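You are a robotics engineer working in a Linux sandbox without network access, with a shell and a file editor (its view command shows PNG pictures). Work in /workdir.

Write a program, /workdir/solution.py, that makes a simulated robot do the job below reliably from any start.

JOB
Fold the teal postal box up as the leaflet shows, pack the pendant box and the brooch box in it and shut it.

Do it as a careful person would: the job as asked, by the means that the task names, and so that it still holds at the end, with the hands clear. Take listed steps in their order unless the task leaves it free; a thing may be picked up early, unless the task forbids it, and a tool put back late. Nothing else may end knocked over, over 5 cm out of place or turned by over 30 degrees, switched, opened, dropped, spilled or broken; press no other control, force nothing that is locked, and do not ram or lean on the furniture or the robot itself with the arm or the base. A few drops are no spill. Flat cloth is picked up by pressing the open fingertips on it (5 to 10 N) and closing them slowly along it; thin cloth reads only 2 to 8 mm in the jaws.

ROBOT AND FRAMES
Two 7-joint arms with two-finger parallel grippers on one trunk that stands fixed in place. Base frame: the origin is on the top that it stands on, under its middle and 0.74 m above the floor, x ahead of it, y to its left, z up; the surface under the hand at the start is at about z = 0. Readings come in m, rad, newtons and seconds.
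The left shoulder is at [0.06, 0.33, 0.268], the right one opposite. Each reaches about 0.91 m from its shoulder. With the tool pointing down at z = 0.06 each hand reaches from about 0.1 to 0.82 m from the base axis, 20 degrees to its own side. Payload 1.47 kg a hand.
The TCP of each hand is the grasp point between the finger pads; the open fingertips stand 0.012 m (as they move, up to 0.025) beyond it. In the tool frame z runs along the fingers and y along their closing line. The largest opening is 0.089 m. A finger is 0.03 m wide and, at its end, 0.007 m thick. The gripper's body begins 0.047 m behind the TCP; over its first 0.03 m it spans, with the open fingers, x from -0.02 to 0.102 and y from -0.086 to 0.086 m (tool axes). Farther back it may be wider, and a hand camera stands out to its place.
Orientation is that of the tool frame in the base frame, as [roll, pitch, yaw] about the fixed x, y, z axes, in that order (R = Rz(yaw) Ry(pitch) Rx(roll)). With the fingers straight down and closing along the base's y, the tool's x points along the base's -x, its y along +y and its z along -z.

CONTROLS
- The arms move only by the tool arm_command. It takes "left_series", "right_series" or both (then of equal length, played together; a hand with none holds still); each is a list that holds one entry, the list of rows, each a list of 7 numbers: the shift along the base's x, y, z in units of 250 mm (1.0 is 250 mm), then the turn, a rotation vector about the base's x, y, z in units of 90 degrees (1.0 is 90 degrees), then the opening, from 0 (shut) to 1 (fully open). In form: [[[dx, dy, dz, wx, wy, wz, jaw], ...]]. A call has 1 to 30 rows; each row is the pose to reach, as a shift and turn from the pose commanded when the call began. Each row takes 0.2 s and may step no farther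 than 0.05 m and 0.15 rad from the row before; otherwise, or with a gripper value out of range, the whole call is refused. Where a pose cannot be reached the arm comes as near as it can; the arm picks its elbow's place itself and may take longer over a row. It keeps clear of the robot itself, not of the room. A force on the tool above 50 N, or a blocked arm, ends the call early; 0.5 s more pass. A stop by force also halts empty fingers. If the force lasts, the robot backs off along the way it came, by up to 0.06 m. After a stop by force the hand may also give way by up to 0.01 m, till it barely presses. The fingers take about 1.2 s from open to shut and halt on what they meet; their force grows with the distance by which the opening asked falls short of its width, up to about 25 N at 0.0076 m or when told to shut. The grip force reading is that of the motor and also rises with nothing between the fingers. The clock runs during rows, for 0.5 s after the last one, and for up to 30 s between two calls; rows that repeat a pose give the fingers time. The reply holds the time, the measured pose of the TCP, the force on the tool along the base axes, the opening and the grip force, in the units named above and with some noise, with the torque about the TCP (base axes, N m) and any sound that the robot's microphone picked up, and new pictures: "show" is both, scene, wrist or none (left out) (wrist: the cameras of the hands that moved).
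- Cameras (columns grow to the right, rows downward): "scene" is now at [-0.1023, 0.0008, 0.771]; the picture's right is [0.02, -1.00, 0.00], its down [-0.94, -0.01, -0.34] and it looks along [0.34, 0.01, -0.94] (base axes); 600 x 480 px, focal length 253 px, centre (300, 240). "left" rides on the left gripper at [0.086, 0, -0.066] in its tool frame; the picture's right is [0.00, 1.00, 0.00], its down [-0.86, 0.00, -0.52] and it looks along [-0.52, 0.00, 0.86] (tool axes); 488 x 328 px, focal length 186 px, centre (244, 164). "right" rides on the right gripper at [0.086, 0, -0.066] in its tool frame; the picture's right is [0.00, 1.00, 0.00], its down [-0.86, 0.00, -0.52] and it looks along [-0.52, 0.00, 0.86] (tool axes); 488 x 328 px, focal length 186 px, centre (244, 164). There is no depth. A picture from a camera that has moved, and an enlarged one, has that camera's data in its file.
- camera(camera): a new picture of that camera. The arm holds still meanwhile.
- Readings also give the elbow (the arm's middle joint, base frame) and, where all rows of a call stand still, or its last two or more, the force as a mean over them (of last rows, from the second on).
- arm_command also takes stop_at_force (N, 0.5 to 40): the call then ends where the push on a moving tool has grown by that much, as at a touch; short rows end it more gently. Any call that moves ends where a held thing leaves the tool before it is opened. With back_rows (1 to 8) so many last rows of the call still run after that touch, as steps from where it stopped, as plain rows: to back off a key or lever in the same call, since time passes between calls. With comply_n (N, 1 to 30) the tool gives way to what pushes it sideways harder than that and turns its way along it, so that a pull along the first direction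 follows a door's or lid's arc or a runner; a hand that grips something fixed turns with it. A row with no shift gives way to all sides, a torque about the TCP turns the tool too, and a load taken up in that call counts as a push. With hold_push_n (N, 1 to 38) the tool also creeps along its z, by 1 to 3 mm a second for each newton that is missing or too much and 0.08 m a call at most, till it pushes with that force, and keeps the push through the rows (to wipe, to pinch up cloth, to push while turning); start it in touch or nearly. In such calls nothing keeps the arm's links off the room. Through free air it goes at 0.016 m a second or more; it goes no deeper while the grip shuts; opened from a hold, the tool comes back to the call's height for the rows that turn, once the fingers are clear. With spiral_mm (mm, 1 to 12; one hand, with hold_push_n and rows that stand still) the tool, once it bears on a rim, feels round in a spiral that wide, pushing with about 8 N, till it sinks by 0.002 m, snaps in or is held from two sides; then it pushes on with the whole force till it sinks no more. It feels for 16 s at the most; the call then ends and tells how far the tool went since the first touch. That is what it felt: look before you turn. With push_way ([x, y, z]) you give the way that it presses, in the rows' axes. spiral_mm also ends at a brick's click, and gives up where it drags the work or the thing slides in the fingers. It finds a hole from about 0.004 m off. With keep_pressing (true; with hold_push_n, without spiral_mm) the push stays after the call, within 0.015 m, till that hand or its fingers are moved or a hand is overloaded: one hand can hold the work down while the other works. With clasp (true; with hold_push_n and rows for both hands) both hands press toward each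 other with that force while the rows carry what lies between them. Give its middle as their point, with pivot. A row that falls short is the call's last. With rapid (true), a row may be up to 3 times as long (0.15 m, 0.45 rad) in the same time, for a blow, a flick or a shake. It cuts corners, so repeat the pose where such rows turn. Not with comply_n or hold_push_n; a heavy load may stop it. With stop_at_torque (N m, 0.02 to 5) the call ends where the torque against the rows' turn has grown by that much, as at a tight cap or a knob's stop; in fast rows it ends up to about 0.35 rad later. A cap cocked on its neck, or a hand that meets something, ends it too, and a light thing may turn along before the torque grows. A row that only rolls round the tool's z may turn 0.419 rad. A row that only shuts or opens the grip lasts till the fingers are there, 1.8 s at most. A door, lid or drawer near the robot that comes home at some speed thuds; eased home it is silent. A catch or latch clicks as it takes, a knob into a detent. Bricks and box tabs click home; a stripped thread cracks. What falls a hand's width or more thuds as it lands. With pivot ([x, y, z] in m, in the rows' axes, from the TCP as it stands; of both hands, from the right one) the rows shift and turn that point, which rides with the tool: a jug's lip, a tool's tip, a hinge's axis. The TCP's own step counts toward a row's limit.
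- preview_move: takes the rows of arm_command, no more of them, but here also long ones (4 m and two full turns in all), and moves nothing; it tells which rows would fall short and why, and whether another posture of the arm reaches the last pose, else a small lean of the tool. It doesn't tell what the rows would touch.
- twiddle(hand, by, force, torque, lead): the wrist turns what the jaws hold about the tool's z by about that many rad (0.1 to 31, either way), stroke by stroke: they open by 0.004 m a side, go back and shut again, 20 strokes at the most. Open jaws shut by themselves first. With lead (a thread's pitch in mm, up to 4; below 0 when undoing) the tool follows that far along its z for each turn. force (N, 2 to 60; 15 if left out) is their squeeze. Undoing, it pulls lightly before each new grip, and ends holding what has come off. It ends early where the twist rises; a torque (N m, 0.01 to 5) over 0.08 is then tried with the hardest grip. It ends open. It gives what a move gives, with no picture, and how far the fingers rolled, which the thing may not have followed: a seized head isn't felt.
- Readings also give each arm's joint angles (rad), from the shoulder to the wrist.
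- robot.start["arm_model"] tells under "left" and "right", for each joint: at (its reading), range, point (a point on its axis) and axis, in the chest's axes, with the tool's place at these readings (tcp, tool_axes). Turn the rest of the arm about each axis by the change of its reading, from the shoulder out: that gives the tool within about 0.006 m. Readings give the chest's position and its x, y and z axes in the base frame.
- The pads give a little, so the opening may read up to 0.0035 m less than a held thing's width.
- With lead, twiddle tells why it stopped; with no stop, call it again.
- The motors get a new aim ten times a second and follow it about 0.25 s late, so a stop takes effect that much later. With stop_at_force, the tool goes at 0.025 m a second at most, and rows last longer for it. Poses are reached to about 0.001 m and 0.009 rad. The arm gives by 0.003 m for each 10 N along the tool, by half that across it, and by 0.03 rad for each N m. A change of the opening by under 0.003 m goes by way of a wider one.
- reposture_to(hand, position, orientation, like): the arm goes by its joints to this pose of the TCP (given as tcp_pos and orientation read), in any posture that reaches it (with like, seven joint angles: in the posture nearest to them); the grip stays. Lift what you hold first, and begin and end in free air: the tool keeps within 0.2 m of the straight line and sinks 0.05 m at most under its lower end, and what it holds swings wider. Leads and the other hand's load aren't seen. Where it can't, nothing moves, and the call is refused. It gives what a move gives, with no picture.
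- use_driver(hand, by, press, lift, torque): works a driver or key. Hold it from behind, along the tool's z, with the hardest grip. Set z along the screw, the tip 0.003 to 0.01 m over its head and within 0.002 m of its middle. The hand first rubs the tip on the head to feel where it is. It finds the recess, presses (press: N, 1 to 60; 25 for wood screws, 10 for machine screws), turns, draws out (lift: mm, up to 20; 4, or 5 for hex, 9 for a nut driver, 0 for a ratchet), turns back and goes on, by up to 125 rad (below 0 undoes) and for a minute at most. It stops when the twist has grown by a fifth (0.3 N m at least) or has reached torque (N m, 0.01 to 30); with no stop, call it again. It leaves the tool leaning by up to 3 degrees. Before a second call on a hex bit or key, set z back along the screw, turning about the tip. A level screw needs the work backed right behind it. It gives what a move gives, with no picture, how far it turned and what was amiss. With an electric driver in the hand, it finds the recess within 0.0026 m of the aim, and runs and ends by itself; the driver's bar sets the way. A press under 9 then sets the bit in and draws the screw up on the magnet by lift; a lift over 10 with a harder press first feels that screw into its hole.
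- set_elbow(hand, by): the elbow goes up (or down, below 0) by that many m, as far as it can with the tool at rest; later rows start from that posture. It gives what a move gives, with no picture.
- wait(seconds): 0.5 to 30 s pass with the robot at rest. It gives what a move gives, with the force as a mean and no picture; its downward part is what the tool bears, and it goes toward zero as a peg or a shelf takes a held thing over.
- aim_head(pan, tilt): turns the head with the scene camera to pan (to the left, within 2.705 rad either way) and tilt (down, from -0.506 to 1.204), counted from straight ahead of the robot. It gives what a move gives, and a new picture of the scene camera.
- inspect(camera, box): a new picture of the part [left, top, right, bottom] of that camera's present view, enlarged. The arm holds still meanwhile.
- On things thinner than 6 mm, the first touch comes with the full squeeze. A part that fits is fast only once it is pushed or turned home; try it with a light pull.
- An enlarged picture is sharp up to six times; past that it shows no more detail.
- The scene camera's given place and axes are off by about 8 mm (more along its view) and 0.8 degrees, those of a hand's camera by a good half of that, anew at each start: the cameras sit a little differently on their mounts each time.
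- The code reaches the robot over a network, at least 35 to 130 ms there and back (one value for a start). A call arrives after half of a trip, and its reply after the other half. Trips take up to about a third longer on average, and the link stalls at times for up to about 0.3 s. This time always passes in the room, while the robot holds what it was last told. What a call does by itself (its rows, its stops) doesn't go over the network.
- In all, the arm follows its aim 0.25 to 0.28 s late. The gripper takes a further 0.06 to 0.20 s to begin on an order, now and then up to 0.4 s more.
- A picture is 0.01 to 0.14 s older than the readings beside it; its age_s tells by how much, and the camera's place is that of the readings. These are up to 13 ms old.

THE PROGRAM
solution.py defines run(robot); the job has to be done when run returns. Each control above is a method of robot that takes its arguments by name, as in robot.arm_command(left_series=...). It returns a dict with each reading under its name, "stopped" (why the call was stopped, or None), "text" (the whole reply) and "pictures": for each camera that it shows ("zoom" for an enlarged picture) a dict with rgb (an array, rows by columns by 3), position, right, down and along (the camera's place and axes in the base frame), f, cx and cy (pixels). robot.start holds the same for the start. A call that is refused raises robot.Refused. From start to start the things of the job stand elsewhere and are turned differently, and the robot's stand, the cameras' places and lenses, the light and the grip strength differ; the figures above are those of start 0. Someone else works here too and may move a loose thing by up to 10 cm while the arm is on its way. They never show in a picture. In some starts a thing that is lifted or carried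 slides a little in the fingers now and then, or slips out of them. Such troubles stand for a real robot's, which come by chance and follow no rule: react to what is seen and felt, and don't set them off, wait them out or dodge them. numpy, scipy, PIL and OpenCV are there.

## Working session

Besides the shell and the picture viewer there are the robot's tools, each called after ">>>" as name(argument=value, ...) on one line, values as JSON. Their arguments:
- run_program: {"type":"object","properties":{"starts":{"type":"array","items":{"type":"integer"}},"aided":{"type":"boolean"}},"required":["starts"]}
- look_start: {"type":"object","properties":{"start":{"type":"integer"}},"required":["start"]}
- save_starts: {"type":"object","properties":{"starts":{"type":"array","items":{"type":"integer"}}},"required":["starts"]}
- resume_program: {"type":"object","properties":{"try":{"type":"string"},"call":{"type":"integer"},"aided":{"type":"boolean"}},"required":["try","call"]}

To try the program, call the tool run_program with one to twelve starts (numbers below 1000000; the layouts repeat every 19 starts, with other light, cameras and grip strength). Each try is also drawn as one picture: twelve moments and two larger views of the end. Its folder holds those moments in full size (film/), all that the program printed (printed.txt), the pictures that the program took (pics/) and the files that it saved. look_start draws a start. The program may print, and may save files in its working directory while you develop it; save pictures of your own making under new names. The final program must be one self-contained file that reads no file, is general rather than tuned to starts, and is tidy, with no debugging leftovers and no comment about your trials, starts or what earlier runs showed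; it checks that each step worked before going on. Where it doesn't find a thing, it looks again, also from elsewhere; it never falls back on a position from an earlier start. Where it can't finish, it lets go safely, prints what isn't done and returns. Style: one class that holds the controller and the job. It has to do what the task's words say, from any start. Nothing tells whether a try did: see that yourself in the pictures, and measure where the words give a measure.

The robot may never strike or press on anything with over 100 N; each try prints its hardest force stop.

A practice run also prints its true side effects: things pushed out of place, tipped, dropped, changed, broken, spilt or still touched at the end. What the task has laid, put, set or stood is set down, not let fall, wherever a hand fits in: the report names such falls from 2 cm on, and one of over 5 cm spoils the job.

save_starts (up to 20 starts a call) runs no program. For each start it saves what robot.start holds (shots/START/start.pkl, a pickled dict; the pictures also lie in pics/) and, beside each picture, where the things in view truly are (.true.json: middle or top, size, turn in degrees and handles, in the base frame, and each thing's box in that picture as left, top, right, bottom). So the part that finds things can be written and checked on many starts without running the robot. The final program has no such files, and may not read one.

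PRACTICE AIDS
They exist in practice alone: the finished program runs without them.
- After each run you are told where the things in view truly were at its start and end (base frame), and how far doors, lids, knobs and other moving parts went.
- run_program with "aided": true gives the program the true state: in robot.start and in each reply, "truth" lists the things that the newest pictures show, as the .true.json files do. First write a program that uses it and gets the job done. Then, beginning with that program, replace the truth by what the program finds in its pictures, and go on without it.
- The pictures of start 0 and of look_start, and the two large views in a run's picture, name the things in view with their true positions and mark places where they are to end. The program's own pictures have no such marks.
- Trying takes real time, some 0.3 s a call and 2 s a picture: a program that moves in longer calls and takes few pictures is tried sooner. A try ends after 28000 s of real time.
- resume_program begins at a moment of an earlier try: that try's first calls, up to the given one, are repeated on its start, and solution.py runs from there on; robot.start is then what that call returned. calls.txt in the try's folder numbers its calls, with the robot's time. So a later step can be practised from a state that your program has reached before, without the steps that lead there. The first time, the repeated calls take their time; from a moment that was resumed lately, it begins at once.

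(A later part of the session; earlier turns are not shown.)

```bash
cd /workdir; cat src/a_head.py src/b_class.py src/c_arms.py
```

```text
"""Fold the teal postal box, pack the pendant box and the brooch box in it and shut it.

Lengths are in mm and angles in degrees; only joint angles are in rad. The box frame has its
origin under the middle of the box's floor, with u to the right, v toward the lid and z up. A
pose on the table is (x, y, yaw). A way point gives the middle between the fingertips, the
tool's axes and the opening.
"""
import itertools
import re
from collections import namedtuple
from functools import partial

import cv2
import numpy as np
from scipy import ndimage, optimize, sparse
from scipy.sparse.csgraph import dijkstra
from scipy.spatial import cKDTree
from scipy.spatial.transform import Rotation

HANDS = ('left', 'right')
OTHER = {'left': 'right', 'right': 'left'}
SIDE = {'left': -1, 'right': 1}
OPEN = 89.0
UP = np.array([0.0, 0.0, 1.0])

TABLE = (1200, 800)
LEAFLET = (420, 193, 265, 134)  # width, depth, height, run of the sloping sheet
ITEMS = {'pendant box': (52, 78, 18), 'brooch box': (50, 50, 18)}
CARD = 3.0
MAST_SLANT = -0.275
BOX = 'postal box'
STYLES = ((0, 0), (0.7, 0), (-0.7, 0))

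Way = namedtuple('Way', 'tip axes opening')
Panel = namedtuple('Panel', 'parent hinge outward outline')
Solid = namedtuple('Solid', 'planes cut edges points')
View = namedtuple('View', 'camera position axes f centre shape colours hidden')
Option = namedtuple('Option', 'hold path act')
Task = namedtuple('Task', 'name options shapes done')
Plan = namedtuple('Plan', 'option hand postures balls')


def cos(angle):
    return np.cos(np.radians(angle))


def sin(angle):
    return np.sin(np.radians(angle))


def ray(angle):
    return np.stack([cos(angle), sin(angle)], -1)


def turn(vector):
    """The rotation matrix of a rotation vector in degrees."""
    return Rotation.from_rotvec(np.radians(vector)).as_matrix()


def turn_between(first, second):
    """The rotation vector, in degrees, that takes the first axes to the second."""
    return np.degrees(Rotation.from_matrix(second @ np.swapaxes(first, -1, -2)).as_rotvec())


def spin(yaw):
    return turn(np.multiply.outer(yaw, UP))


def wrap(angle, period=360):
    return (angle + period / 2) % period - period / 2


def tool(camera, toward=0, lean=0):
    """Tool axes: fingers down, the hand camera at a bearing, the top leaning toward another."""
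    return turn(lean * np.r_[ray(toward + 90), 0]) @ spin(camera) @ np.diag([1.0, -1.0, -1.0])


def way(point, axes, opening, corner=(0, 0)):
    """The way point that puts a corner (tool x, y) of the fingertips' plane on a point."""
    return Way(np.asarray(point, float) - axes[:, :2] @ corner, axes, opening)


def touching(point, normal, axes, opening):
    """The way point at which the fingertips touch a face at a point."""
    corners = np.array([(x, y * (opening / 2 + 6.5)) for x in (-15, 15) for y in (-1, 1)])
    heights = corners @ (normal @ axes[:, :2])
    weights = np.exp((heights.min() - heights) / 0.3)
    return way(point, axes, opening, weights @ corners / weights.sum())


def raised(point, height):
    return point._replace(tip=point.tip * [1, 1, 0] + height * UP)


def lifted(point, height):
    return point._replace(tip=point.tip + np.multiply.outer(height, UP))


def place(points, pose):
    """Points of a thing in the base frame, for one pose or an array of them."""
    pose = np.asarray(pose, float)
    return points @ np.swapaxes(spin(pose[..., 2]), -1, -2) + (pose * [1, 1, 0])[..., None, :]


def local(points, pose):
    return (points - [pose[0], pose[1], 0]) @ spin(pose[2])


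def placed(point, pose):
    return Way(place(point.tip[None], pose)[..., 0, :], spin(pose[..., 2]) @ point.axes,
               point.opening)


def between(first, second, share):
    return Way(first.tip + share * (second.tip - first.tip),
               turn(share * turn_between(first.axes, second.axes)) @ first.axes,
               first.opening + share * (second.opening - first.opening))


def spaced(path, step, swing):
    """A path with way points put in, so that none is over a step or a swing from the last."""
    points = [path[0]]
    for first, second in zip(path, path[1:]):
        count = int(max(np.linalg.norm(second.tip - first.tip) / step,
                        np.linalg.norm(turn_between(first.axes, second.axes)) / swing) - 1e-6) + 1
        points += [between(first, second, (i + 1) / count) for i in range(count)]
    return points


def pose_change(first, second):
    return np.concatenate([(second - first)[..., :2], wrap(second - first)[..., 2:]], -1)


def pose_distance(first, second):
    return np.linalg.norm(pose_change(first, second) * [1, 1, 3], axis=-1)


def finger_reach(opening):
    """How far the fingertips stand beyond the TCP; they swing on 55 mm links."""
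    return np.sqrt(55 ** 2 - (opening / 2 - 9.035) ** 2) - 30.04


def block_distance(points, middle, half):
    beyond = np.abs(points - middle) - half
    return np.linalg.norm(np.maximum(beyond, 0), axis=-1) + np.minimum(beyond.max(-1), 0)


def gap(first, second):
    """The least gap between two sets of balls (x, y, z, radius)."""
    first, second = np.float32(first), np.swapaxes(np.float32(second), -1, -2)
    squares = ((first[..., :3] ** 2).sum(-1, keepdims=True) - 2 * first[..., :3] @ second[..., :3, :]
               + (second[..., :3, :] ** 2).sum(-2, keepdims=True))
    return ((np.sqrt(np.abs(squares)) - second[..., 3:, :]).min(-1) - first[..., 3]).min(-1)


def as_balls(points):
    return np.concatenate([points, np.zeros_like(points[..., :1])], -1)


def blank():
    """The panels of the flat blank, each with the crease that joins it to its parent."""
    def mirrored(half):
        return half + [(-u, v) for u, v in half[::-1]]

    panels = {
        'floor': Panel(None, (0, 64), 270, mirrored([(86.5, -64), (86.5, 64)])),
        'front wall': Panel('floor', (0, -64), 270, mirrored([(87.5, -64), (87.5, -109.2)])),
        'wall top': Panel('front wall', (0, -109.2), 270,
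                          mirrored([(86, -109.2), (86, -115.7)])),
        'inner wall': Panel('wall top', (0, -115.7), 270,
                            mirrored([(83.5, -115.7), (81, -158.5)])),
        'back wall': Panel('floor', (0, 64), 90, mirrored([(86, 64), (86, 109.3)])),
        'lid': Panel('back wall', (0, 109.3), 90, mirrored([(82, 109.3), (82, 227)])),
        'flap': Panel('lid', (0, 227), 90, mirrored([(76, 227), (65.5, 264)]))}
    for name, s in SIDE.items():
        side, outward = f'{name} side', 90 - 90 * s
        panels[side] = Panel('floor', (86.5 * s, 0), outward, [
            (u * s, v) for u, v in [(86.5, -61), (131, -61), (131, 61), (86.5, 61)]])
        for ear, t, tip in (('front', -1, 119), ('back', 1, 113)):
            panels[f'{name} {ear} ear'] = Panel(side, (109 * s, 61 * t), 180 - 90 * t, [
                (u * s, v * t) for u, v in
                [(89.5, 61), (129.5, 61), (129.5, tip - 20), (120.5, tip), (89.5, tip)]])
        panels[f'{name} wing'] = Panel('lid', (82 * s, 181), outward, [
            (u * s, v) for u, v in
            [(82, 115), (94, 120), (104, 130), (118.5, 156), (118.5, 206), (82, 220)]])
    return panels


def solid(outline, height, creases=()):
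    """A convex prism: its planes, which of them show cut card, and samples of its shape."""
    corners = np.array(outline, float)
    planes, cut, edges = [(0, 0, 1, height), (0, 0, -1, 0)], [False, False], []
    for first, second in zip(corners, np.roll(corners, -1, 0)):
        length = np.linalg.norm(second - first)
        along = (second - first) / length
        normal = np.array([along[1], -along[0]])
        normal *= np.sign(normal @ (first - corners.mean(0)))
        planes.append((*normal, 0, normal @ first))
        cut.append(bool(creases) and not any(
            np.abs((np.array([first, second]) - hinge) @ ray(outward)).max() < 0.1
            for hinge, outward in creases))
        count = int(length / 4) + 1
        edges += [(*(first + along * length * (i + 0.5) / count), z, *along, 0)
                  for i in range(count) for z in (0, height)]
    low, high = corners.min(0), corners.max(0)
    grid = np.array(list(itertools.product(
        *(np.linspace(a + 1, b - 1, int((b - a) / 18) + 2) for a, b in zip(low, high)), [height])))
    planes = np.array(planes, float)
    inside = (grid @ planes[:, :3].T <= planes[:, 3]).all(1)
    return Solid(planes, np.array(cut), np.array(edges), grid[inside])


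PANELS = blank()
SOLIDS = {name: solid(panel.outline, CARD, [(other.hinge, other.outward)
                                            for other in PANELS.values()
                                            if other is panel or other.parent == name])
          for name, panel in PANELS.items()}
SOLIDS.update({name: solid([(a / 2, b / 2), (-a / 2, b / 2), (-a / 2, -b / 2), (a / 2, -b / 2)], c)
               for name, (a, b, c) in ITEMS.items()})


class Setback(Exception):
    """A step didn't go as planned."""


class BoxFolder:
    """The controller of both arms, and the job."""

    def __init__(self, robot):
        self.robot = robot
        self.reading = robot.start
        self.arms = {hand: self.read_arm(hand) for hand in HANDS}
        self.aim = {hand: self.measured(hand) for hand in HANDS}
        self.mounts = {camera: np.zeros(6) for camera in ('scene', *HANDS)}
        self.greys = {camera: (np.zeros(2), 120) for camera in self.mounts}
        self.table = np.array([100.0, 0.0, 90.0])
        self.edge_heights = np.zeros(4)
        self.leaflet = None
        self.poses = dict.fromkeys([BOX, *ITEMS])
        self.folds = dict.fromkeys([*PANELS, 'reared'], 0.0)
        self.stops = {hand: self.free_postures(hand) for hand in HANDS}

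    @property
    def pose(self):
        return self.poses[BOX]

    def joints(self, hand):
        return np.array([self.reading[f'{hand}_joint angles']])

    def measured(self, hand):
        axes = Rotation.from_euler('xyz', self.reading[f'{hand}_orientation']).as_matrix()
        opening = np.clip(self.reading[f'{hand}_gripper_width'] * 1000, 0, OPEN)
        tcp = np.array(self.reading[f'{hand}_tcp_pos']) * 1000
        return Way(tcp + axes[:, 2] * finger_reach(opening), axes, opening)

    def tip(self, hand):
        return local(self.measured(hand).tip, self.pose)

    def force(self, hand):
        return self.reading[f'{hand}_force'] @ spin(self.pose[2])

    # Arms and clearances

    def read_arm(self, hand):
        model, chest = self.robot.start['arm_model'][hand], self.robot.start['chest position']
        points = (np.array(model['point']) + chest) * 1000
        axes = np.array(model['axis'])
        axes /= np.linalg.norm(axes, axis=1, keepdims=True)
        twists = np.zeros((7, 4, 4))
        twists[:, :3, :3] = np.cross(np.eye(3), axes[:, None])
        twists[:, :3, 3] = np.cross(points, axes)
        end = np.eye(4)
        end[:3, :3] = Rotation.from_matrix(np.transpose(model['tool_axes'])).as_matrix()
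        end[:3, 3] = (np.array(model['tcp']) + chest) * 1000
        return {'points': points, 'axes': axes, 'twists': twists, 'end': end,
                'at': np.array(model['at']), 'range': np.array(model['range'])}

    def links(self, hand, joints):
        """Points and directions of the joints' axes, the TCP and the tool's axes."""
        arm, frame, points, axes = self.arms[hand], np.eye(4), [], []
        for i, twist in enumerate(arm['twists']):
            angle = (joints[:, i] - arm['at'][i])[:, None, None]
            frame = frame @ (np.eye(4) + np.sin(angle) * twist
                             + (1 - np.cos(angle)) * (twist @ twist))
            points.append(frame[:, :3, :3] @ arm['points'][i] + frame[:, :3, 3])
            axes.append(frame[:, :3, :3] @ arm['axes'][i])
        frame = frame @ arm['end']
        return np.stack(points, 1), np.stack(axes, 1), frame[:, :3, 3], frame[:, :3, :3]

    def follow(self, hand, joints, point, rounds=3, free=np.ones(7)):
        """Joint angles at a way point, by least joint motion, as the robot itself moves."""
        tcp = point.tip - point.axes[..., 2] * finger_reach(point.opening)
        for done in range(rounds + 1):
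            points, axes, at, now = self.links(hand, joints)
            miss = np.c_[(tcp - at) / 1000, np.radians(turn_between(now, point.axes))]
            if done == rounds or np.abs(miss).max() < 3e-4:
                break
            rates = np.concatenate([np.cross(axes, at[:, None] - points) / 1000, axes], 2)
            rates *= free[:, None]
            square = np.swapaxes(rates, 1, 2) @ rates + 1e-5 * np.eye(6)
            step = (rates @ np.linalg.solve(square, miss[..., None]))[..., 0]
            joints = joints + step * np.minimum(1, 0.4 / np.abs(step).max(1, keepdims=True))
        return joints, np.abs(miss).max(1) < 4e-3

    def posture(self, hand, point, style=(0, 0)):
        """Joint angles at a way point; style is the elbow's swivel and the forearm's roll."""
        tip, axes = np.reshape(point.tip, (-1, 3)), np.reshape(point.axes, (-1, 3, 3))
        out = tip - 270 * axes[:, :, 2] - self.arms[hand]['points'][0]
        bearing = np.arctan2(out[:, 1], out[:, 0])
        far = np.hypot(out[:, 0], out[:, 1])
        joints = np.zeros((len(tip), 7))
        joints[:, 0] = SIDE[hand] * bearing - style[0]
        joints[:, 1] = np.interp(far, (200, 700), (-0.4, 0.8))
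        joints[:, 2], joints[:, 4] = style
        joints[:, 3] = np.interp(far, (200, 700), (2.9, 1.4))
        joints[:, 5] = np.interp(far, (200, 700), (0.6, 1.0))
        camera = np.arctan2(axes[:, 1, 0], axes[:, 0, 0])
        joints[:, 6] = SIDE[hand] * (bearing - camera) + style[1]
        joints, found = self.follow(hand, joints, Way(tip, axes, point.opening), 12,
                                    np.arange(7) != 2)
        joints[:, ::2] = wrap(joints[:, ::2], 2 * np.pi)
        return joints, found

    def joint_room(self, hand, joints):
        """What is left, in rad, before the nearest joint limit."""
        low, high = self.arms[hand]['range'].T
        room = np.minimum(joints - low, high - joints)
        room[..., 3] *= 2
        return room.min(-1)

    @staticmethod
    def hand_balls(point):
        """Balls that fill the gripper; the first four are the fingers."""
        half, back = point.opening / 2, finger_reach(point.opening)
        balls = [(0, s * (half + 4), -z, 15) for z in (12, 34) for s in (-1, 1)]
        balls += [(0, s * (half + 24), -54, 18) for s in (-1, 1)]
        balls += [(0, s * (half / 2 + 32), -back - 55, 20) for s in (-1, 1)]
        balls += [(x, y, z - back, r) for x, y, z, r in (
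            (1, -24, -73, 28), (1, 24, -73, 28), (1, -22, -102, 30), (1, 22, -102, 30),
            (0, 0, -132, 42), (0, 0, -172, 42), (0, 0, -212, 43), (0, 0, -254, 44),
            (-42, 0, -93, 21), (-42, 0, -110, 21), (88, 0, -83, 27), (54, 0, -108, 20))]
        balls = np.array(balls, float)
        middles = balls[:, :3] @ np.swapaxes(point.axes, -1, -2) + point.tip[..., None, :]
        return np.concatenate([middles, balls[:, 3:] + 0 * middles[..., :1]], -1)

    @staticmethod
    def arm_balls(hand, points, axes):
        """Seventeen balls that fill the arm; the first five are its foot and shoulder."""
        shoulder, upper, elbow, wrist = (points[:, i] for i in (1, 2, 3, 4))
        hump, along = -SIDE[hand] * axes, SIDE[hand] * axes[:, 4]
        balls = [(shoulder - UP * z, r) for z, r in ((245, 62), (170, 52), (90, 54), (0, 58))]
        balls += [(shoulder - 85 * hump[:, 1], 56),
                  (0.7 * shoulder + 0.3 * upper - 75 * hump[:, 1], 58),
                  (0.5 * shoulder + 0.5 * upper - 25 * hump[:, 1], 58), (0.2 * shoulder + 0.8 * upper, 52),
                  (elbow, 56), (elbow + 75 * hump[:, 3], 60),
                  (wrist - 270 * along + 35 * hump[:, 3], 58)]
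        balls += [(wrist - d * along, 46) for d in (210, 160, 110)]
        balls += [(wrist - 60 * along + 35 * hump[:, 5], 44), (wrist + 55 * hump[:, 5], 42),
                  (wrist, 42)]
        return np.stack([np.c_[middle, np.full(len(points), r)] for middle, r in balls], 1)

    def balls(self, hand, joints, opening):
        """Balls that fill an arm and its gripper, for each set of joint angles."""
        points, axes, tcp, now = self.links(hand, joints)
        point = Way(tcp + now[..., 2] * finger_reach(opening), now, opening)
        return np.concatenate([self.arm_balls(hand, points, axes), self.hand_balls(point)], 1)

    def balls_now(self, hand):
        return self.balls(hand, self.joints(hand), self.measured(hand).opening)[0]

    def leaflet_distance(self, points):
        width, depth, height, run = LEAFLET
        a, b, z = np.moveaxis(local(points, self.leaflet), -1, 0)
        front = (z * run - b * height) / np.hypot(run, height)
        beyond = np.stack([np.abs(a) - width / 2, np.max([front, b - depth, z - height], 0)])
        return np.linalg.norm(np.maximum(beyond, 0), axis=0) + np.minimum(beyond.max(0), 0)

    def beyond_edges(self, points):
        """How far points lie beyond the table's four edges."""
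        a, b, _ = np.moveaxis(local(points, self.table), -1, 0)
        return np.stack([a, b, -a, -b], -1) - np.tile(TABLE, 2) / 2

    def room(self, balls, ignore=()):
        """The gap between balls and the walls, the leaflet, the mast and the small boxes."""
        points = balls[..., :3]
        x, y, z = np.moveaxis(points, -1, 0)
        over_edges = np.maximum(-self.beyond_edges(points), z[..., None] - self.edge_heights)
        mast = np.min([np.hypot(x - MAST_SLANT * np.maximum(z - 120, 0), y) - 22,
                       np.maximum(np.hypot(x, y) - 52, z - 100),
                       block_distance(points, (-20, 0, 105), (92, 26, 17))], 0)
        flat = z + balls[..., 3] < CARD + 1  # flat card slides under the mast's foot
        distances = [over_edges.min(-1), np.where(flat, np.inf, mast)]
        if self.leaflet is not None:
            distances.append(self.leaflet_distance(points))
        distances += [block_distance(local(points, self.poses[item]), 0, np.divide(size, (2, 2, 1)))
                      for item, size in ITEMS.items()
                      if item not in ignore and self.poses[item] is not None]
        return (np.min(distances, 0) - balls[..., 3]).min(-1)

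    def foot(self, hand):
        return np.array([(*self.arms[hand]['points'][0, :2], z, r)
                         for z, r in ((5, 68), (60, 54), (120, 52), (180, 54), (268, 58))])

    def clearance(self, hand, balls, ignore=()):
        """The gap between an arm and all that stands still, but for the postal box."""
        wrist_down, above_fingers = balls[..., 14:, :], balls[..., 21:, :]
        return np.min([self.room(balls[..., 4:, :], ignore), gap(wrist_down, balls[..., :7, :]),
                       gap(balls[..., 7:, :], self.foot(OTHER[hand])),
                       (above_fingers[..., 2] - above_fingers[..., 3]).min(-1) + 15], 0)

    def box_room(self, points, poses):
        """The gap between points of the postal box and all else, the table's rim included."""
        balls = as_balls(place(points, poses))
        lying = np.where(points[:, 2] < 8, -self.beyond_edges(balls[..., :3]).max(-1), np.inf)
        feet = np.r_[self.foot('left'), self.foot('right')]
        packed = [item for item in ITEMS if self.packed(item)]
        return np.min([self.room(balls, packed), gap(balls, feet), lying.min(-1)], 0)

    def packed(self, item):
        if self.poses[item] is None or self.folds['inner wall'] < 60:
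            return False
        return (np.abs(local(self.surface(item, self.poses[item]), self.pose)[:, :2])
                < (78, 58)).all()
```

```bash
cd /workdir; cat src/d_shape.py src/e_vision.py
```

```text
    # The shapes of the things

    def frames(self, thing, pose, folds=None):
        """The axes and origin, in the base frame, of each rigid part of a thing."""
        whole = spin(pose[2]), np.array([pose[0], pose[1], 0.0])
        if thing != BOX:
            return {thing: whole}
        folds = {**self.folds, **(folds or {})}
        folds['floor'] = folds['back wall'] * folds['reared']
        frames = {}
        for name, panel in PANELS.items():
            axes, origin = frames.get(panel.parent, whole)
            bent = axes @ turn(folds[name] * np.r_[ray(panel.outward - 90), 0])
            frames[name] = bent, origin + (axes - bent) @ [*panel.hinge, CARD / 2]
        return frames

    def surface(self, thing, pose=(0, 0, 0), folds=None):
        return np.concatenate([SOLIDS[name].points @ axes.T + origin
                               for name, (axes, origin) in self.frames(thing, pose, folds).items()])

    @staticmethod
    def shows_face(frames, eye, rays):
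        """Which rays first meet a coloured face, rather than a cut edge or nothing."""
        depth, face = np.full(len(rays), np.inf), np.zeros(len(rays), bool)
        for name, (axes, origin) in frames.items():
            planes = SOLIDS[name].planes
            normals = planes[:, :3] @ axes.T
            rate = rays @ normals.T + 1e-12
            reach = (planes[:, 3] - normals @ (eye - origin)) / rate
            entries = np.where(rate < 0, reach, -np.inf)
            entry = entries.max(1)
            hit = (entry > 0) & (entry < np.minimum(depth, np.where(rate > 0, reach, np.inf).min(1)))
            depth[hit] = entry[hit]
            face[hit] = ~SOLIDS[name].cut[entries[hit].argmax(1)]
        return face

    # Vision

    def eye(self, view, mount=None):
        """A camera's place and axes, corrected for the way it sits on its mount."""
        mount = self.mounts[view.camera] if mount is None else mount
        return view.position + mount[3:] @ view.axes, turn(mount[:3]) @ view.axes

    def project(self, view, points, mount=None):
        position, axes = self.eye(view, mount)
        seen = (points - position) @ axes.T
        return view.centre + view.f * seen[..., :2] / np.maximum(seen[..., 2:], 1e-3)

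    def rays(self, view, pixels=None):
        if pixels is None:
            pixels = np.stack(np.indices(view.shape)[::-1], -1)
        flat = (pixels - view.centre) / view.f
        rays = np.concatenate([flat, np.ones_like(flat[..., :1])], -1) @ self.eye(view)[1]
        return rays / np.linalg.norm(rays, axis=-1, keepdims=True)

    def on_table(self, view):
        """Which pixels look toward the table top."""
        position, rays = self.eye(view)[0], self.rays(view)
        ground = position - rays * position[2] / np.minimum(rays[..., 2:], -1e-3)
        return self.beyond_edges(ground).max(-1) < -10

    @staticmethod
    def sample(image, pixels, outside=0):
        flat = np.clip(pixels, -1e4, 1e4).reshape(-1, 2)
        return ndimage.map_coordinates(image, flat.T[::-1], np.float32, order=1, cval=outside
                                       ).reshape(pixels.shape[:-1])

    def see(self, camera, picture=None):
        """A picture as maps of the colours that matter, and of what the robot hides."""
        picture = picture or self.call('camera', camera=camera)['pictures'][camera]
        view = View(camera, np.array(picture['position']) * 1000,
                    np.array([picture[axis] for axis in ('right', 'down', 'along')]),
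                    picture['f'], np.array([picture['cx'], picture['cy']]) - 0.5,
                    picture['rgb'].shape[:2], None, None)
        position, rays = self.eye(view)[0], self.rays(view).astype(np.float32)
        balls = [ball for hand in HANDS for ball in self.balls_now(hand)]
        balls += [(MAST_SLANT * z, 0, 120 + z, 22) for z in range(0, 560, 20)]
        balls += [(x, 0, 105, 33) for x in range(-95, 60, 25)] + [(0, 0, 5, 56)]
        hidden = np.zeros(view.shape, bool)
        for *middle, radius in balls:
            middle = np.float32(middle - position)
            if middle @ middle > (radius + 15) ** 2:
                hidden |= rays @ middle > np.sqrt(middle @ middle - (radius + 2) ** 2)

        rgb = cv2.GaussianBlur(picture['rgb'].astype(np.float32), (0, 0), 0.7) + 6
        tint = np.log(rgb[..., [0, 2]] / rgb[..., 1:2])
        plain = (np.abs(tint).max(-1) < 0.2) & ~hidden & (rgb.max(-1) < 255)
        top = plain & self.on_table(view)
        if top.sum() > 2000:
            self.greys[camera] = np.median(tint[top], 0), np.median(rgb[top, 1])
        grey, brightness = self.greys[camera]
        red, blue = np.moveaxis(tint - grey, -1, 0)
        dark = (rgb.max(-1) < 0.3 * brightness) & (np.maximum(abs(red), abs(blue)) < 0.2)
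        hidden |= ndimage.binary_dilation(ndimage.binary_opening(dark, iterations=2), iterations=3)
        soft_red, soft_blue = (cv2.GaussianBlur(part, (0, 0), 1.2) for part in (red, blue))
        pale = (np.abs(soft_red - 0.02) < 0.07) & (rgb.max(-1) < 258)
        colours = {
            BOX: np.clip((blue - red - 2 * np.abs(blue)) / 0.5 - 0.05, 0, 1),
            'pendant box': np.clip((-blue - 0.04) / 0.13, 0, 1) * (np.abs(red - 0.03) < 0.16),
            'brooch box': np.clip(np.minimum(red / 0.28, blue / 0.36), 0, 1),
            'grey': pale & (np.abs(soft_blue) < 0.035),
            'beige': pale & (np.abs(soft_blue + 0.1) < 0.055),
            'green': (soft_red < -0.12) & (soft_blue < -0.15),
            'wood': (soft_red > 0.12) & (soft_blue < -0.2)}
        return view._replace(colours={k: v.astype(np.float32) for k, v in colours.items()},
                             hidden=hidden)

    def covered(self, view, points, grow):
        """The pixels of the convex shape spanned by some points."""
        mask = np.zeros(view.shape, np.uint8)
        pixels = self.project(view, points)
        pixels = pixels[np.abs(pixels).max(1) < 1e4]
        if len(pixels) > 2:
            cv2.fillConvexPoly(mask, cv2.convexHull(pixels.round().astype(np.int32)), 1)
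        return cv2.dilate(mask, np.ones((2 * grow + 1,) * 2)) > 0

    @staticmethod
    def leaflet_points(border=None):
        """Points all over the leaflet's sheet, or along a line that far outside its edge."""
        width, _, height, run = LEAFLET
        a, b = np.meshgrid(np.linspace(-1, 1, 21), np.linspace(-1, 1, 15))
        length = np.hypot(run, height)
        if border is not None:
            rim = np.maximum(abs(a), abs(b)) == 1
            a, b = a[rim] * (1 + 2 * border / width), b[rim] * (1 + 2 * border / length)
        return np.stack([a * width, (b + 1) * run, (b + 1) * height], -1).reshape(-1, 3) / 2

    def masked(self, view, thing):
        """The view with the other known things hidden too."""
        hidden = view.hidden.copy()
        if self.leaflet is not None:
            hidden |= self.covered(view, place(self.leaflet_points(), self.leaflet), 2)
        for item in ITEMS:
            if item != thing and self.poses[item] is not None:
                hidden |= self.covered(view, self.surface(item, self.poses[item]), 4)
        return view._replace(hidden=hidden)

    def search(self, evidence, points, middle, spans, steps, signs=1):
        """The pose that puts points on the best evidence in the views, and how good that is."""
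        best, spans, steps = np.array(middle, float), np.array(spans), np.array(steps, float)
        for level in range(3):
            poses = best + np.array(list(itertools.product(
                *(step * np.arange(-(span // step), span // step + 1)
                  for span, step in zip(spans, steps)))))
            few = points[::max(1, len(points) * len(poses) // 3_000_000)]
            scores, areas = np.zeros((2, len(poses)))
            for view, image in evidence:
                distance = np.linalg.norm(view.position - [best[0], best[1], 0])
                image = cv2.GaussianBlur(np.float32(image), (0, 0),
                                         0.5 + 0.4 * steps[0] * view.f / distance)
                pixels = self.project(view, place(few, poses))
                spread = np.clip(pixels, 0, view.shape[::-1])
                spread -= spread.mean(1, keepdims=True)
                area = np.sqrt(np.abs(np.linalg.det(np.swapaxes(spread, 1, 2) @ spread)))
                scores += area * (self.sample(image, pixels) * signs).mean(1)
                areas += area
            best, spans, steps = poses[scores.argmax()], 1.4 * steps, steps / 3
        return best, scores.max() / (areas[scores.argmax()] + 1e-9)

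    def find_table(self, views):
        """The table top, and how high whatever stands beyond each of its edges."""
        cell, half = 8, 150
        ground = np.dstack([*(np.indices((2 * half + 1,) * 2)[::-1] - half) * cell,
                            np.zeros((2 * half + 1,) * 2)])
        seen = {colour: np.max([self.sample(view.colours[colour] * ~view.hidden,
                                            self.project(view, ground)) for view in views], 0)
                for colour in ('grey', 'beige', 'green', 'wood')}
        evidence = seen['grey'] - 0.7 * seen['beige'] - 2 * (seen['green'] + seen['wood'])
        fits = []
        for yaw in range(0, 180):
            twist = cv2.getRotationMatrix2D((half, half), yaw, 1)
            sums = cv2.blur(cv2.warpAffine(evidence, twist, evidence.shape),
                            (TABLE[0] // cell + 1, TABLE[1] // cell + 1),
                            borderType=cv2.BORDER_CONSTANT)
            _, score, _, spot = cv2.minMaxLoc(sums)
            fits.append((score, *(spin(yaw)[:2, :2] @ (np.array(spot) - half) * cell), yaw))
        self.table = np.array(max(fits)[1:])
        beyond = self.beyond_edges(ground)
        for edge in range(4):
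            strip = (np.abs(beyond[..., edge] - 90) < 60) & (np.sort(beyond)[..., -2] < 0)
            wall, bench, drop = (seen[colour][strip].sum() for colour in ('beige', 'green', 'wood'))
            self.edge_heights[edge] = -1000 if drop > max(wall, bench) else \
                250 if bench > wall else 3000

    def find_leaflet(self, views):
        evidence = []
        for view in views:
            sheet = np.maximum(view.colours['beige'], view.colours[BOX])
            image = np.where(self.on_table(view), sheet, view.colours[BOX])
            image -= view.colours['grey'] + view.colours['green'] + view.colours['wood']
            if self.pose is not None:
                image *= ~self.covered(view, self.surface(BOX, self.pose), 1)
            evidence.append((view, image * ~view.hidden))
        pose, score = self.search(evidence, self.leaflet_points(), self.table,
                                  (560, 560, 180), (35, 35, 12))
        rims = np.array([self.leaflet_points(-7), self.leaflet_points(7)])
        pose, _ = self.search(evidence, rims.reshape(-1, 3), pose, (42, 42, 10), (6, 6, 2),
                              np.repeat([1, -1], rims.shape[1]))
        self.leaflet = pose if score > 0.1 else None

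    def find(self, thing, views):
        """Search the whole table for a thing; its pose, or None."""
        views, evidence, blobs = [self.masked(view, thing) for view in views], [], []
        points = self.surface(thing)
        for view in views:
            colour = view.colours[thing] * (self.on_table(view) | (thing == BOX))
            evidence.append((view, (2 * colour - 1) * ~view.hidden))
            solidly = ndimage.binary_opening(colour * ~view.hidden > 0.6, iterations=2)
            _, _, stats, middles = cv2.connectedComponentsWithStats(np.uint8(solidly))
            position = self.eye(view)[0]
            for area, line in zip(stats[1:, 4], self.rays(view, middles[1:])):
                reach = (points[:, 2].mean() - position[2]) / line[2]
                blobs.append((area * reach ** 2, position + reach * line))
        size = np.abs(points[:, :2]).max()
        fits = [self.search(evidence, points, (*middle[:2], yaw), (0.5 * size, 0.5 * size, 45),
                            (size / 14 + 2, size / 14 + 2, 9))
                for _, middle in sorted(blobs, key=lambda blob: -blob[0])[:2]
                for yaw in range(0, 360, 90)]
        fits = [self.refine(thing, views, pose) for pose, score in fits if score > 0.2]
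        pose, _, quality = max(fits, key=lambda fit: fit[2], default=(None, None, 0))
        return pose if quality > 0.5 else None

    def outline(self, view, frames):
        """Samples of a thing's edges at which its colour should begin or end in a view."""
        names = np.concatenate([[name] * len(SOLIDS[name].edges) for name in frames])
        edges = np.concatenate([SOLIDS[name].edges for name in frames])
        pixels = self.project(view, self.carried(frames, names, edges[:, :3]))
        along = self.project(view, self.carried(frames, names, edges[:, :3] + edges[:, 3:])) - pixels
        across = along[:, ::-1] * [1, -1] / (np.linalg.norm(along, axis=1, keepdims=True) + 1e-9)
        keep = np.flatnonzero(self.sample(view.hidden, pixels, 1) < 0.01)
        ahead, behind = (self.shows_face(frames, self.eye(view)[0],
                                         self.rays(view, pixels[keep] + s * across[keep]))
                         for s in (0.6, -0.6))
        across[keep[behind]] *= -1
        keep = keep[ahead != behind]
        return names[keep], edges[keep, :3], pixels[keep], across[keep]

    @staticmethod
    def carried(frames, names, points):
        moved = np.empty_like(points)
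        for name, (axes, origin) in frames.items():
            mine = names == name
            moved[mine] = points[mine] @ axes.T + origin
        return moved

    def match(self, view, thing, pixels, inward, reach):
        """How far inward the colour really begins at each sample, and how sharply."""
        shifts = np.arange(-reach - 2, reach + 2.1, 0.5)
        line = pixels[:, None] + shifts[:, None] * inward[:, None]
        profile = self.sample(view.colours[thing], line, np.nan)
        profile[self.sample(view.hidden, line) > 0] = np.nan
        rise, shifts = np.nan_to_num(profile[:, 4:] - profile[:, :-4]), shifts[2:-2]
        peak = (rise * np.exp(-0.5 * (shifts / reach) ** 2))[:, 2:-2].argmax(1) + 2
        weights = np.maximum(rise, 1e-6) ** 2 * (np.abs(shifts - shifts[peak, None]) < 1.6)
        return weights @ shifts / weights.sum(1), rise[np.arange(len(peak)), peak]

    def refine(self, thing, views, pose, free=(), calibrate=False, reaches=(12, 6, 3, 2)):
        """Fit a thing's pose and free creases, and maybe the mounts, to the edges in views.

        Gives the pose, the creases' angles and the share of the edges that were met.
        """
        cameras = sorted({view.camera for view in views}) if calibrate else []
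        start = np.r_[pose, [self.folds[name] for name in free]]
        start = np.concatenate([start] + [np.zeros(6) for _ in cameras])
        doubt = np.r_[15, 15, 8, [8] * len(free), np.tile([0.5] * 3 + [5] * 3, len(cameras))]
        values = start.copy()
        count = 3 + len(free)

        def frames(values):
            return self.frames(thing, values[:3], dict(zip(free, values[3:count])))

        def misses(values, samples):
            mounts, now = dict(zip(cameras, values[count:].reshape(-1, 6))), frames(values)
            return np.concatenate([
                ((self.project(view, self.carried(now, names, points), mounts.get(view.camera))
                  - targets) * inward).sum(1) for view, names, points, targets, inward in samples])

        for reach in reaches:
            samples, expected = [], 1
            self.mounts.update(zip(cameras, values[count:].reshape(-1, 6)))
            for view in views:
                names, points, pixels, inward = self.outline(view, frames(values))
                shift, rise = self.match(view, thing, pixels, inward, reach)
                met, expected = rise > 0.15, expected + len(names)
                samples.append((view, names[met], points[met],
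                                (pixels + shift[:, None] * inward)[met], inward[met]))
            miss = misses(values, samples)
            rates = np.stack([(misses(values + step, samples) - miss) / step.sum()
                              for step in np.diag(doubt / 100)], 1)
            step = np.zeros(len(values))
            for _ in range(8):
                weights = 0.25 / (1 + ((miss + rates @ step) * 4 / reach) ** 2)
                step = -np.linalg.solve((rates.T * weights) @ rates + np.diag(doubt ** -2.0),
                                        (rates.T * weights) @ miss + (values - start) / doubt ** 2)
            values = values + step
        self.mounts.update(zip(cameras, values[count:].reshape(-1, 6)))
        quality = (np.abs(miss + rates @ step) < 1.2).sum() / max(expected, 25)
        return values[:3], dict(zip(free, values[3:count])), quality

    def likeliest(self, views, shapes):
        """Which of some shapes (angles of creases) the postal box shows in the views."""
        def support(shape):
            frames, total = self.frames(BOX, self.pose, shape), 0
            for view in views:
                _, _, pixels, inward = self.outline(view, frames)
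                rise = self.match(view, BOX, pixels, inward, 1.5)[1]
                total += (np.minimum(rise, 0.4) - 0.15).sum()
            return total
        return max(shapes, key=support)
```

```bash
cd /workdir; cat src/f_motion.py src/g_plan.py
```

```text
    # Motion

    def call(self, control, **arguments):
        try:
            reply = getattr(self.robot, control)(**arguments)
        except self.robot.Refused as refusal:
            raise Setback(f'{control} was refused: {refusal}') from refusal
        if 'left_tcp_pos' in reply:
            self.reading = reply
        return reply

    def move(self, hand, path, step=40, swing=7, rest=0, holding=False, **options):
        """Take a hand through way points in the base frame, by steps of a fifth of a second."""
        rows = spaced([self.aim[hand], *path], step, swing)[1:]
        rows += rows[-1:] * rest
        restarts = 0
        while rows:
            start = self.aim[hand]
            tcp = start.tip - start.axes[:, 2] * finger_reach(start.opening)
            opening, series = start.opening, []
            for row in rows[:30]:
                # The gripper makes small changes by way of a wide opening, so they are left out.
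                left = abs(rows[-1].opening - row.opening)
                if abs(row.opening - opening) >= 3.6 and not 0.01 < left < 3.6:
                    opening = row.opening
                shift = row.tip - row.axes[:, 2] * finger_reach(opening) - tcp
                series.append([*shift / 250, *turn_between(start.axes, row.axes) / 90,
                               np.clip(opening / OPEN, 0, 1)])
            reply = self.call('arm_command', **{f'{hand}_series': [np.array(series).tolist()]},
                              **options)
            if not reply['stopped']:
                self.aim[hand] = rows[len(series) - 1]._replace(opening=opening)
                rows = rows[len(series):]
                continue
            done = max(int((re.findall(r'row (\d+)', reply['stopped']) or [1])[0]) - 1, 0)
            self.call('wait', seconds=0.6)
            self.aim = {each: self.measured(each) for each in HANDS}
            restarts += 1
            if holding or restarts > 3 or 'held thing' not in reply['stopped']:
                raise Setback(f'the {hand} hand was stopped: {reply["stopped"]}')
            rows = spaced([self.aim[hand], rows[done]], 10, swing)[1:] + rows[done + 1:]

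    def go(self, hand, path, *pace, **options):
        """Take a hand through way points in the box frame."""
        self.move(hand, [placed(point, self.pose) for point in path], *pace, **options)

    def set_jaws(self, hand, opening, rest=1):
        self.move(hand, [self.aim[hand]._replace(opening=opening)], rest=rest)

    def rise(self, hand, height):
        """Loosen the fingers and lift the hand straight up."""
        self.set_jaws(hand, np.clip(self.measured(hand).opening + 6, 25, OPEN))
        self.move(hand, [raised(self.aim[hand], max(height, self.aim[hand].tip[2]))], 25, rest=1)

    def free_postures(self, hand):
        """Postures in the air, to pass through or to wait in; the first ones are for resting."""
        grid = np.array(list(itertools.product(
            (0, -120, 120), (270, 360, 460), (330, 430, 220), (-10, 15, -35, 40, -60, 70, -85, 100))))
        camera, far, height, bearing = grid.T
        bearing = -SIDE[hand] * bearing
        tips = np.c_[self.arms[hand]['points'][0, :2] + far[:, None] * ray(bearing), height]
        joints, found = self.posture(hand, Way(tips, spin(bearing + camera) @ tool(0), OPEN))
        return joints[found & (self.joint_room(hand, joints) > 0.15)]

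    def airspace(self, hand, joints, other):
        """The clearance of postures on the way, with the other arm's balls where they are."""
        balls = self.balls(hand, joints, self.aim[hand].opening)
        gaps = [self.clearance(hand, balls), gap(balls[:, 4:], other[4:]),
                (balls[:, 17:, 2] - balls[:, 17:, 3]).min(1) - 25]
        if self.pose is not None:
            gaps.append(gap(balls[:, 14:], as_balls(self.surface(BOX, self.pose)[::2])))
        return np.min(gaps, 0)

    def route(self, hand, goal, other):
        """Postures that lead a hand to a goal, each straight from the last; None if none do."""
        ends = np.array([self.joints(hand)[0], goal])
        _, _, tcp, axes = self.links(hand, ends)
        above = [self.follow(hand, ends, Way(tcp + height * UP, axes, OPEN), 8)[0]
                 for height in (70, 150, 240)]
        stops = np.concatenate([ends, *above, self.stops[hand]])
        room = self.airspace(hand, stops, other)
        if room[1] < 0:
            return None
        limits = np.minimum(room - 3, 20)
        usable = np.flatnonzero((room > 22) & (self.joint_room(hand, stops) > 0.1)
                                | (np.arange(len(stops)) < 8))
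        lengths = np.linalg.norm((stops[:, None] - stops) * [3, 3, 2, 2, 1, 1, 0.6], axis=-1)

        def clear(first, second):
            first, second = np.broadcast_arrays(first, second)
            shares = np.linspace(0, 1, int(lengths[first, second].max() * 4) + 3)
            joints = np.linspace(stops[first], stops[second], len(shares), axis=1)
            room = self.airspace(hand, joints.reshape(-1, 7), other).reshape(len(first), -1)
            floor = np.minimum(np.minimum(limits[first], limits[second]), 20)
            return (room > np.maximum(floor, limits[:2].min())[:, None]).all(1)

        for pool in (usable[:2], usable[:8], usable):
            pairs = np.array(list(itertools.product(pool[clear(0, pool)], pool[clear(pool, 1)])))
            first, second = pairs.T
            pairs = pairs[np.argsort(lengths[0, first] + lengths[first, second]
                                     + lengths[second, 1], kind='stable')][:400]
            for some in np.array_split(pairs, len(pairs) // 25 + 1):
                good = some[clear(*some.T)]
                if len(good):
                    return stops[[i for i in dict.fromkeys(good[0]) if i > 1] + [1]]
        return None

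    def swing_through(self, hand, postures):
        """Go by the joints, in hops short enough to keep to the planned way."""
        for goal in postures:
            start = self.joints(hand)[0]
            count = int(np.abs((goal - start) * [1, 1, 1, 1, 0.7, 0.7, 0.5]).max() / 0.8) + 1
            for joints in np.linspace(start, goal, count + 1)[1:]:
                _, _, (tcp,), (axes,) = self.links(hand, joints[None])
                reply = self.call('reposture_to', hand=hand, position=(tcp / 1000).tolist(),
                                  orientation=Rotation.from_matrix(axes).as_euler('xyz').tolist(),
                                  like=joints.tolist())
                if reply['stopped']:
                    self.aim = {each: self.measured(each) for each in HANDS}
                    raise Setback(f'the {hand} arm was stopped: {reply["stopped"]}')
                opening = self.aim[hand].opening
                self.aim[hand] = Way(tcp + axes[:, 2] * finger_reach(opening), axes, opening)

    def waiting_postures(self, hand, busy):
        """Postures, the nearest first, in which an arm keeps clear of the other's balls."""
        stops = np.r_[self.joints(hand), self.stops[hand]]
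        busy = busy[..., 4:, :].reshape(-1, 4)
        room = np.minimum(self.airspace(hand, stops, busy[:5]),
                          gap(self.balls(hand, stops, OPEN)[:, 4:], busy))
        order = np.argsort(np.abs(stops - stops[0]).sum(1) + np.maximum(40 - room, 0))
        return stops[order[room[order] > 5]]

    def rest(self, skip=0):
        """Draw the arms back, out of each other's way and of the scene camera's."""
        for hand in HANDS * 2:
            other = self.balls_now(OTHER[hand])
            for goal in self.stops[hand][self.airspace(hand, self.stops[hand], other) > 35][skip:][:2]:
                if np.abs(goal - self.joints(hand)).max() < 0.1:
                    break
                postures = self.route(hand, goal, other)
                if postures is not None:
                    self.swing_through(hand, postures)
                    break

    def approach(self, goals, busy=None):
        """Bring the hands to postures; one without a goal makes way for the other's balls."""
        goals = dict(goals)
        for attempt in range(3):
            for hand in HANDS:
                if busy is not None and OTHER[hand] == next(iter(goals)):
                    waiting = self.waiting_postures(hand, busy)
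                    if not len(waiting):
                        raise Setback(f'the {hand} arm cannot make way')
                    goals[hand] = waiting[min(attempt // 2 * 4, len(waiting) - 1)]
            for first, second in (HANDS, HANDS[::-1]):
                early = self.route(first, goals[first], self.balls_now(second))
                there = self.balls(first, goals[first][None], self.aim[first].opening)[0]
                late = None if early is None else self.route(second, goals[second], there)
                if late is not None:
                    self.swing_through(first, early)
                    self.swing_through(second, late)
                    return
            self.rest()
        raise Setback('the arms find no way past each other')

    # Planning

    def track(self, hand, points, style, ignore=()):
        """Follow way points, for many cases at once: first postures, balls and clearances."""
        first, reached = self.posture(hand, points[0], style)
        alive, joints = np.flatnonzero(reached), first[reached]
        balls = np.zeros((len(first), len(points), 37, 4), np.float32)
        room = np.full((len(first), len(points)), -np.inf)
        for i, point in enumerate(points):
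            if not len(alive):
                break
            joints, found = self.follow(hand, joints, Way(point.tip[alive], point.axes[alive],
                                                          point.opening))
            balls[alive, i] = self.balls(hand, joints, point.opening)
            room[alive, i] = np.minimum(self.clearance(hand, balls[alive, i], ignore),
                                        200 * (self.joint_room(hand, joints) - 0.06) * found)
            joints, alive = (part[room[alive, i] > 0] for part in (joints, alive))
        return first, balls, room

    def rate(self, task, poses, enough, hands=HANDS):
        """For each pose of the box, the clearance of the best way to do a task, and its plan."""
        sweep = np.stack([self.surface(BOX, folds=shape) for shape in task.shapes])
        sweep = sweep[:, np.ptp(sweep, axis=0).max(1) > 1].reshape(-1, 3)
        limit = np.minimum(self.box_room(sweep[::len(sweep) // 150 + 1], poses), enough) \
            if len(sweep) else np.full(len(poses), enough)
        packed = [item for item in ITEMS if self.packed(item)]
        best, plans, tracks = np.zeros(len(poses)), [None] * len(poses), {}

        def tracked(hand, path, style):
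            key = hand, id(path), style
            if key not in tracks:
                points = [placed(point, poses) for point in spaced(path, 130, 30)]
                first, balls, room = self.track(hand, points, style, packed)
                low = [self.beyond_edges(point.tip).max(-1) for point, planned
                       in zip(points, spaced(path, 130, 30)) if planned.tip[2] < 4]
                tracks[key] = first, balls, np.min([room.min(1), *np.negative(low)], 0)
            return tracks[key]

        styles = [(work, hold) for work in STYLES for hold in STYLES if STYLES[0] in (work, hold)]
        for (style, hold_style), option, hand in itertools.product(styles, task.options, hands):
            if (best + 3 > limit).all() or not option.hold and hold_style != STYLES[0]:
                continue
            first, balls, room = tracked(hand, option.path, style)
            room, postures = np.minimum(room, limit), {hand: first}
            if option.hold and (room > best + 3).any():
                postures[OTHER[hand]], held, held_room = tracked(OTHER[hand], option.hold, hold_style)
                room = np.minimum(room, held_room)
                mine = np.flatnonzero(room > best + 3)
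                one, two = balls[mine][:, :, None], held[mine][:, None]
                apart = np.minimum(gap(one[..., 4:17, :], two[..., 4:, :]),
                                   gap(one[..., 17:, :], two[..., 4:17, :]))
                room[mine] = np.minimum(room[mine], apart.min((1, 2)))
            for i in np.flatnonzero(room > best + 3):
                best[i] = room[i]
                plans[i] = Plan(option, hand, {k: v[i] for k, v in postures.items()}, balls[i])
        return best, plans

    def carry_grips(self):
        """Ways to take hold of the box: by a side that stands, or else by pressing on it."""
        walls = [s for name, s in SIDE.items() if self.folds[f'{name} side'] > 60]
        if walls:
            return [way((87 * s, 0, 22), tool(camera), 36) for s in walls for camera in (90, 270)]
        return [way((0, v, CARD), tool(camera), 70) for v in (20, 140) for camera in (0, 90, 180, 270)]

    def carry_map(self):
        """Poses that the box may take, with a graph of the carries and new grips between them."""
        counts, steps = np.array([41, 41, 36]), np.array([25, 25, 10])
        cells = np.stack(np.indices(counts), -1).reshape(-1, 3)
        poses = self.pose + (cells - counts // 2) * steps
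        points = self.surface(BOX)
        floor = min(12, self.box_room(points[::3], self.pose) - 2)
        keep = np.arange(len(poses))
        for few in (points[:1], points[::25], points[::3]):
            room = self.box_room(few, poses[keep])
            keep, room = keep[room > floor], room[room > floor]
        poses, count = poses[keep], len(keep)
        torus = cKDTree(cells[keep], boxsize=[99, 99, counts[2]])
        first, second = torus.query_pairs(1.8, output_type='ndarray').T
        crowding = 1 + np.maximum(25 - room, 0) / 4
        lengths = pose_distance(poses[first], poses[second]) * (crowding[first] + crowding[second]) / 2
        grips = list(itertools.product(HANDS, self.carry_grips()))
        packed = [item for item in ITEMS if self.packed(item)]
        edges = []
        for layer, (hand, grip) in enumerate(grips, 1):
            joints, _, room = self.track(hand, [placed(point, poses) for point in
                                                (raised(grip, self.hover()), grip)], STYLES[0], packed)
            good = room.min(1) > 10
            linked = good[first] & good[second] & (np.abs(joints[first] - joints[second]).max(1) < 1)
            edges.append((first[linked] + layer * count, second[linked] + layer * count,
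                          lengths[linked]))
            good = np.flatnonzero(good)
            edges.append((good, good + layer * count, np.full(len(good), 120)))
        first, second, lengths = map(np.concatenate, zip(*edges))
        size = count * (len(grips) + 1)
        return poses, grips, sparse.csr_matrix((lengths, (first, second)), (size, size))

    def best_place(self, stages, poses, costs):
        """Which pose serves the most of the tasks to come, and the cheapest of those."""
        pool = np.flatnonzero(np.isfinite(costs))
        pool = pool[np.argsort(costs[pool])]
        pool = pool[np.unique((np.linspace(0, 1, 500) ** 2 * (len(pool) - 1)).astype(int))]
        shape, chosen, flat = dict(self.folds), None, len(self.carry_grips()) > 4
        for stage in stages:
            tasks = [task for task in (build(shape) for build in stage) if not task.done]
            if not tasks:
                continue
            rooms = np.array([self.rate(task, poses[pool], 18)[0] for task in tasks])
            served = (rooms >= (15 if chosen is not None else min(15, max(rooms.max(), 8)))).sum(0)
            if not served.any():
                break
            pool = pool[served >= (1 if flat else served.max())]
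            chosen = pool[0]
            if flat or served.max() < len(tasks):
                break
            for task in tasks:
                shape = {name: angle if task.shapes[-1][name] == task.shapes[0][name]
                         else task.shapes[-1][name] for name, angle in shape.items()}
        if chosen is None:
            raise Setback('there is no place where the next step can be done')
        return chosen
```

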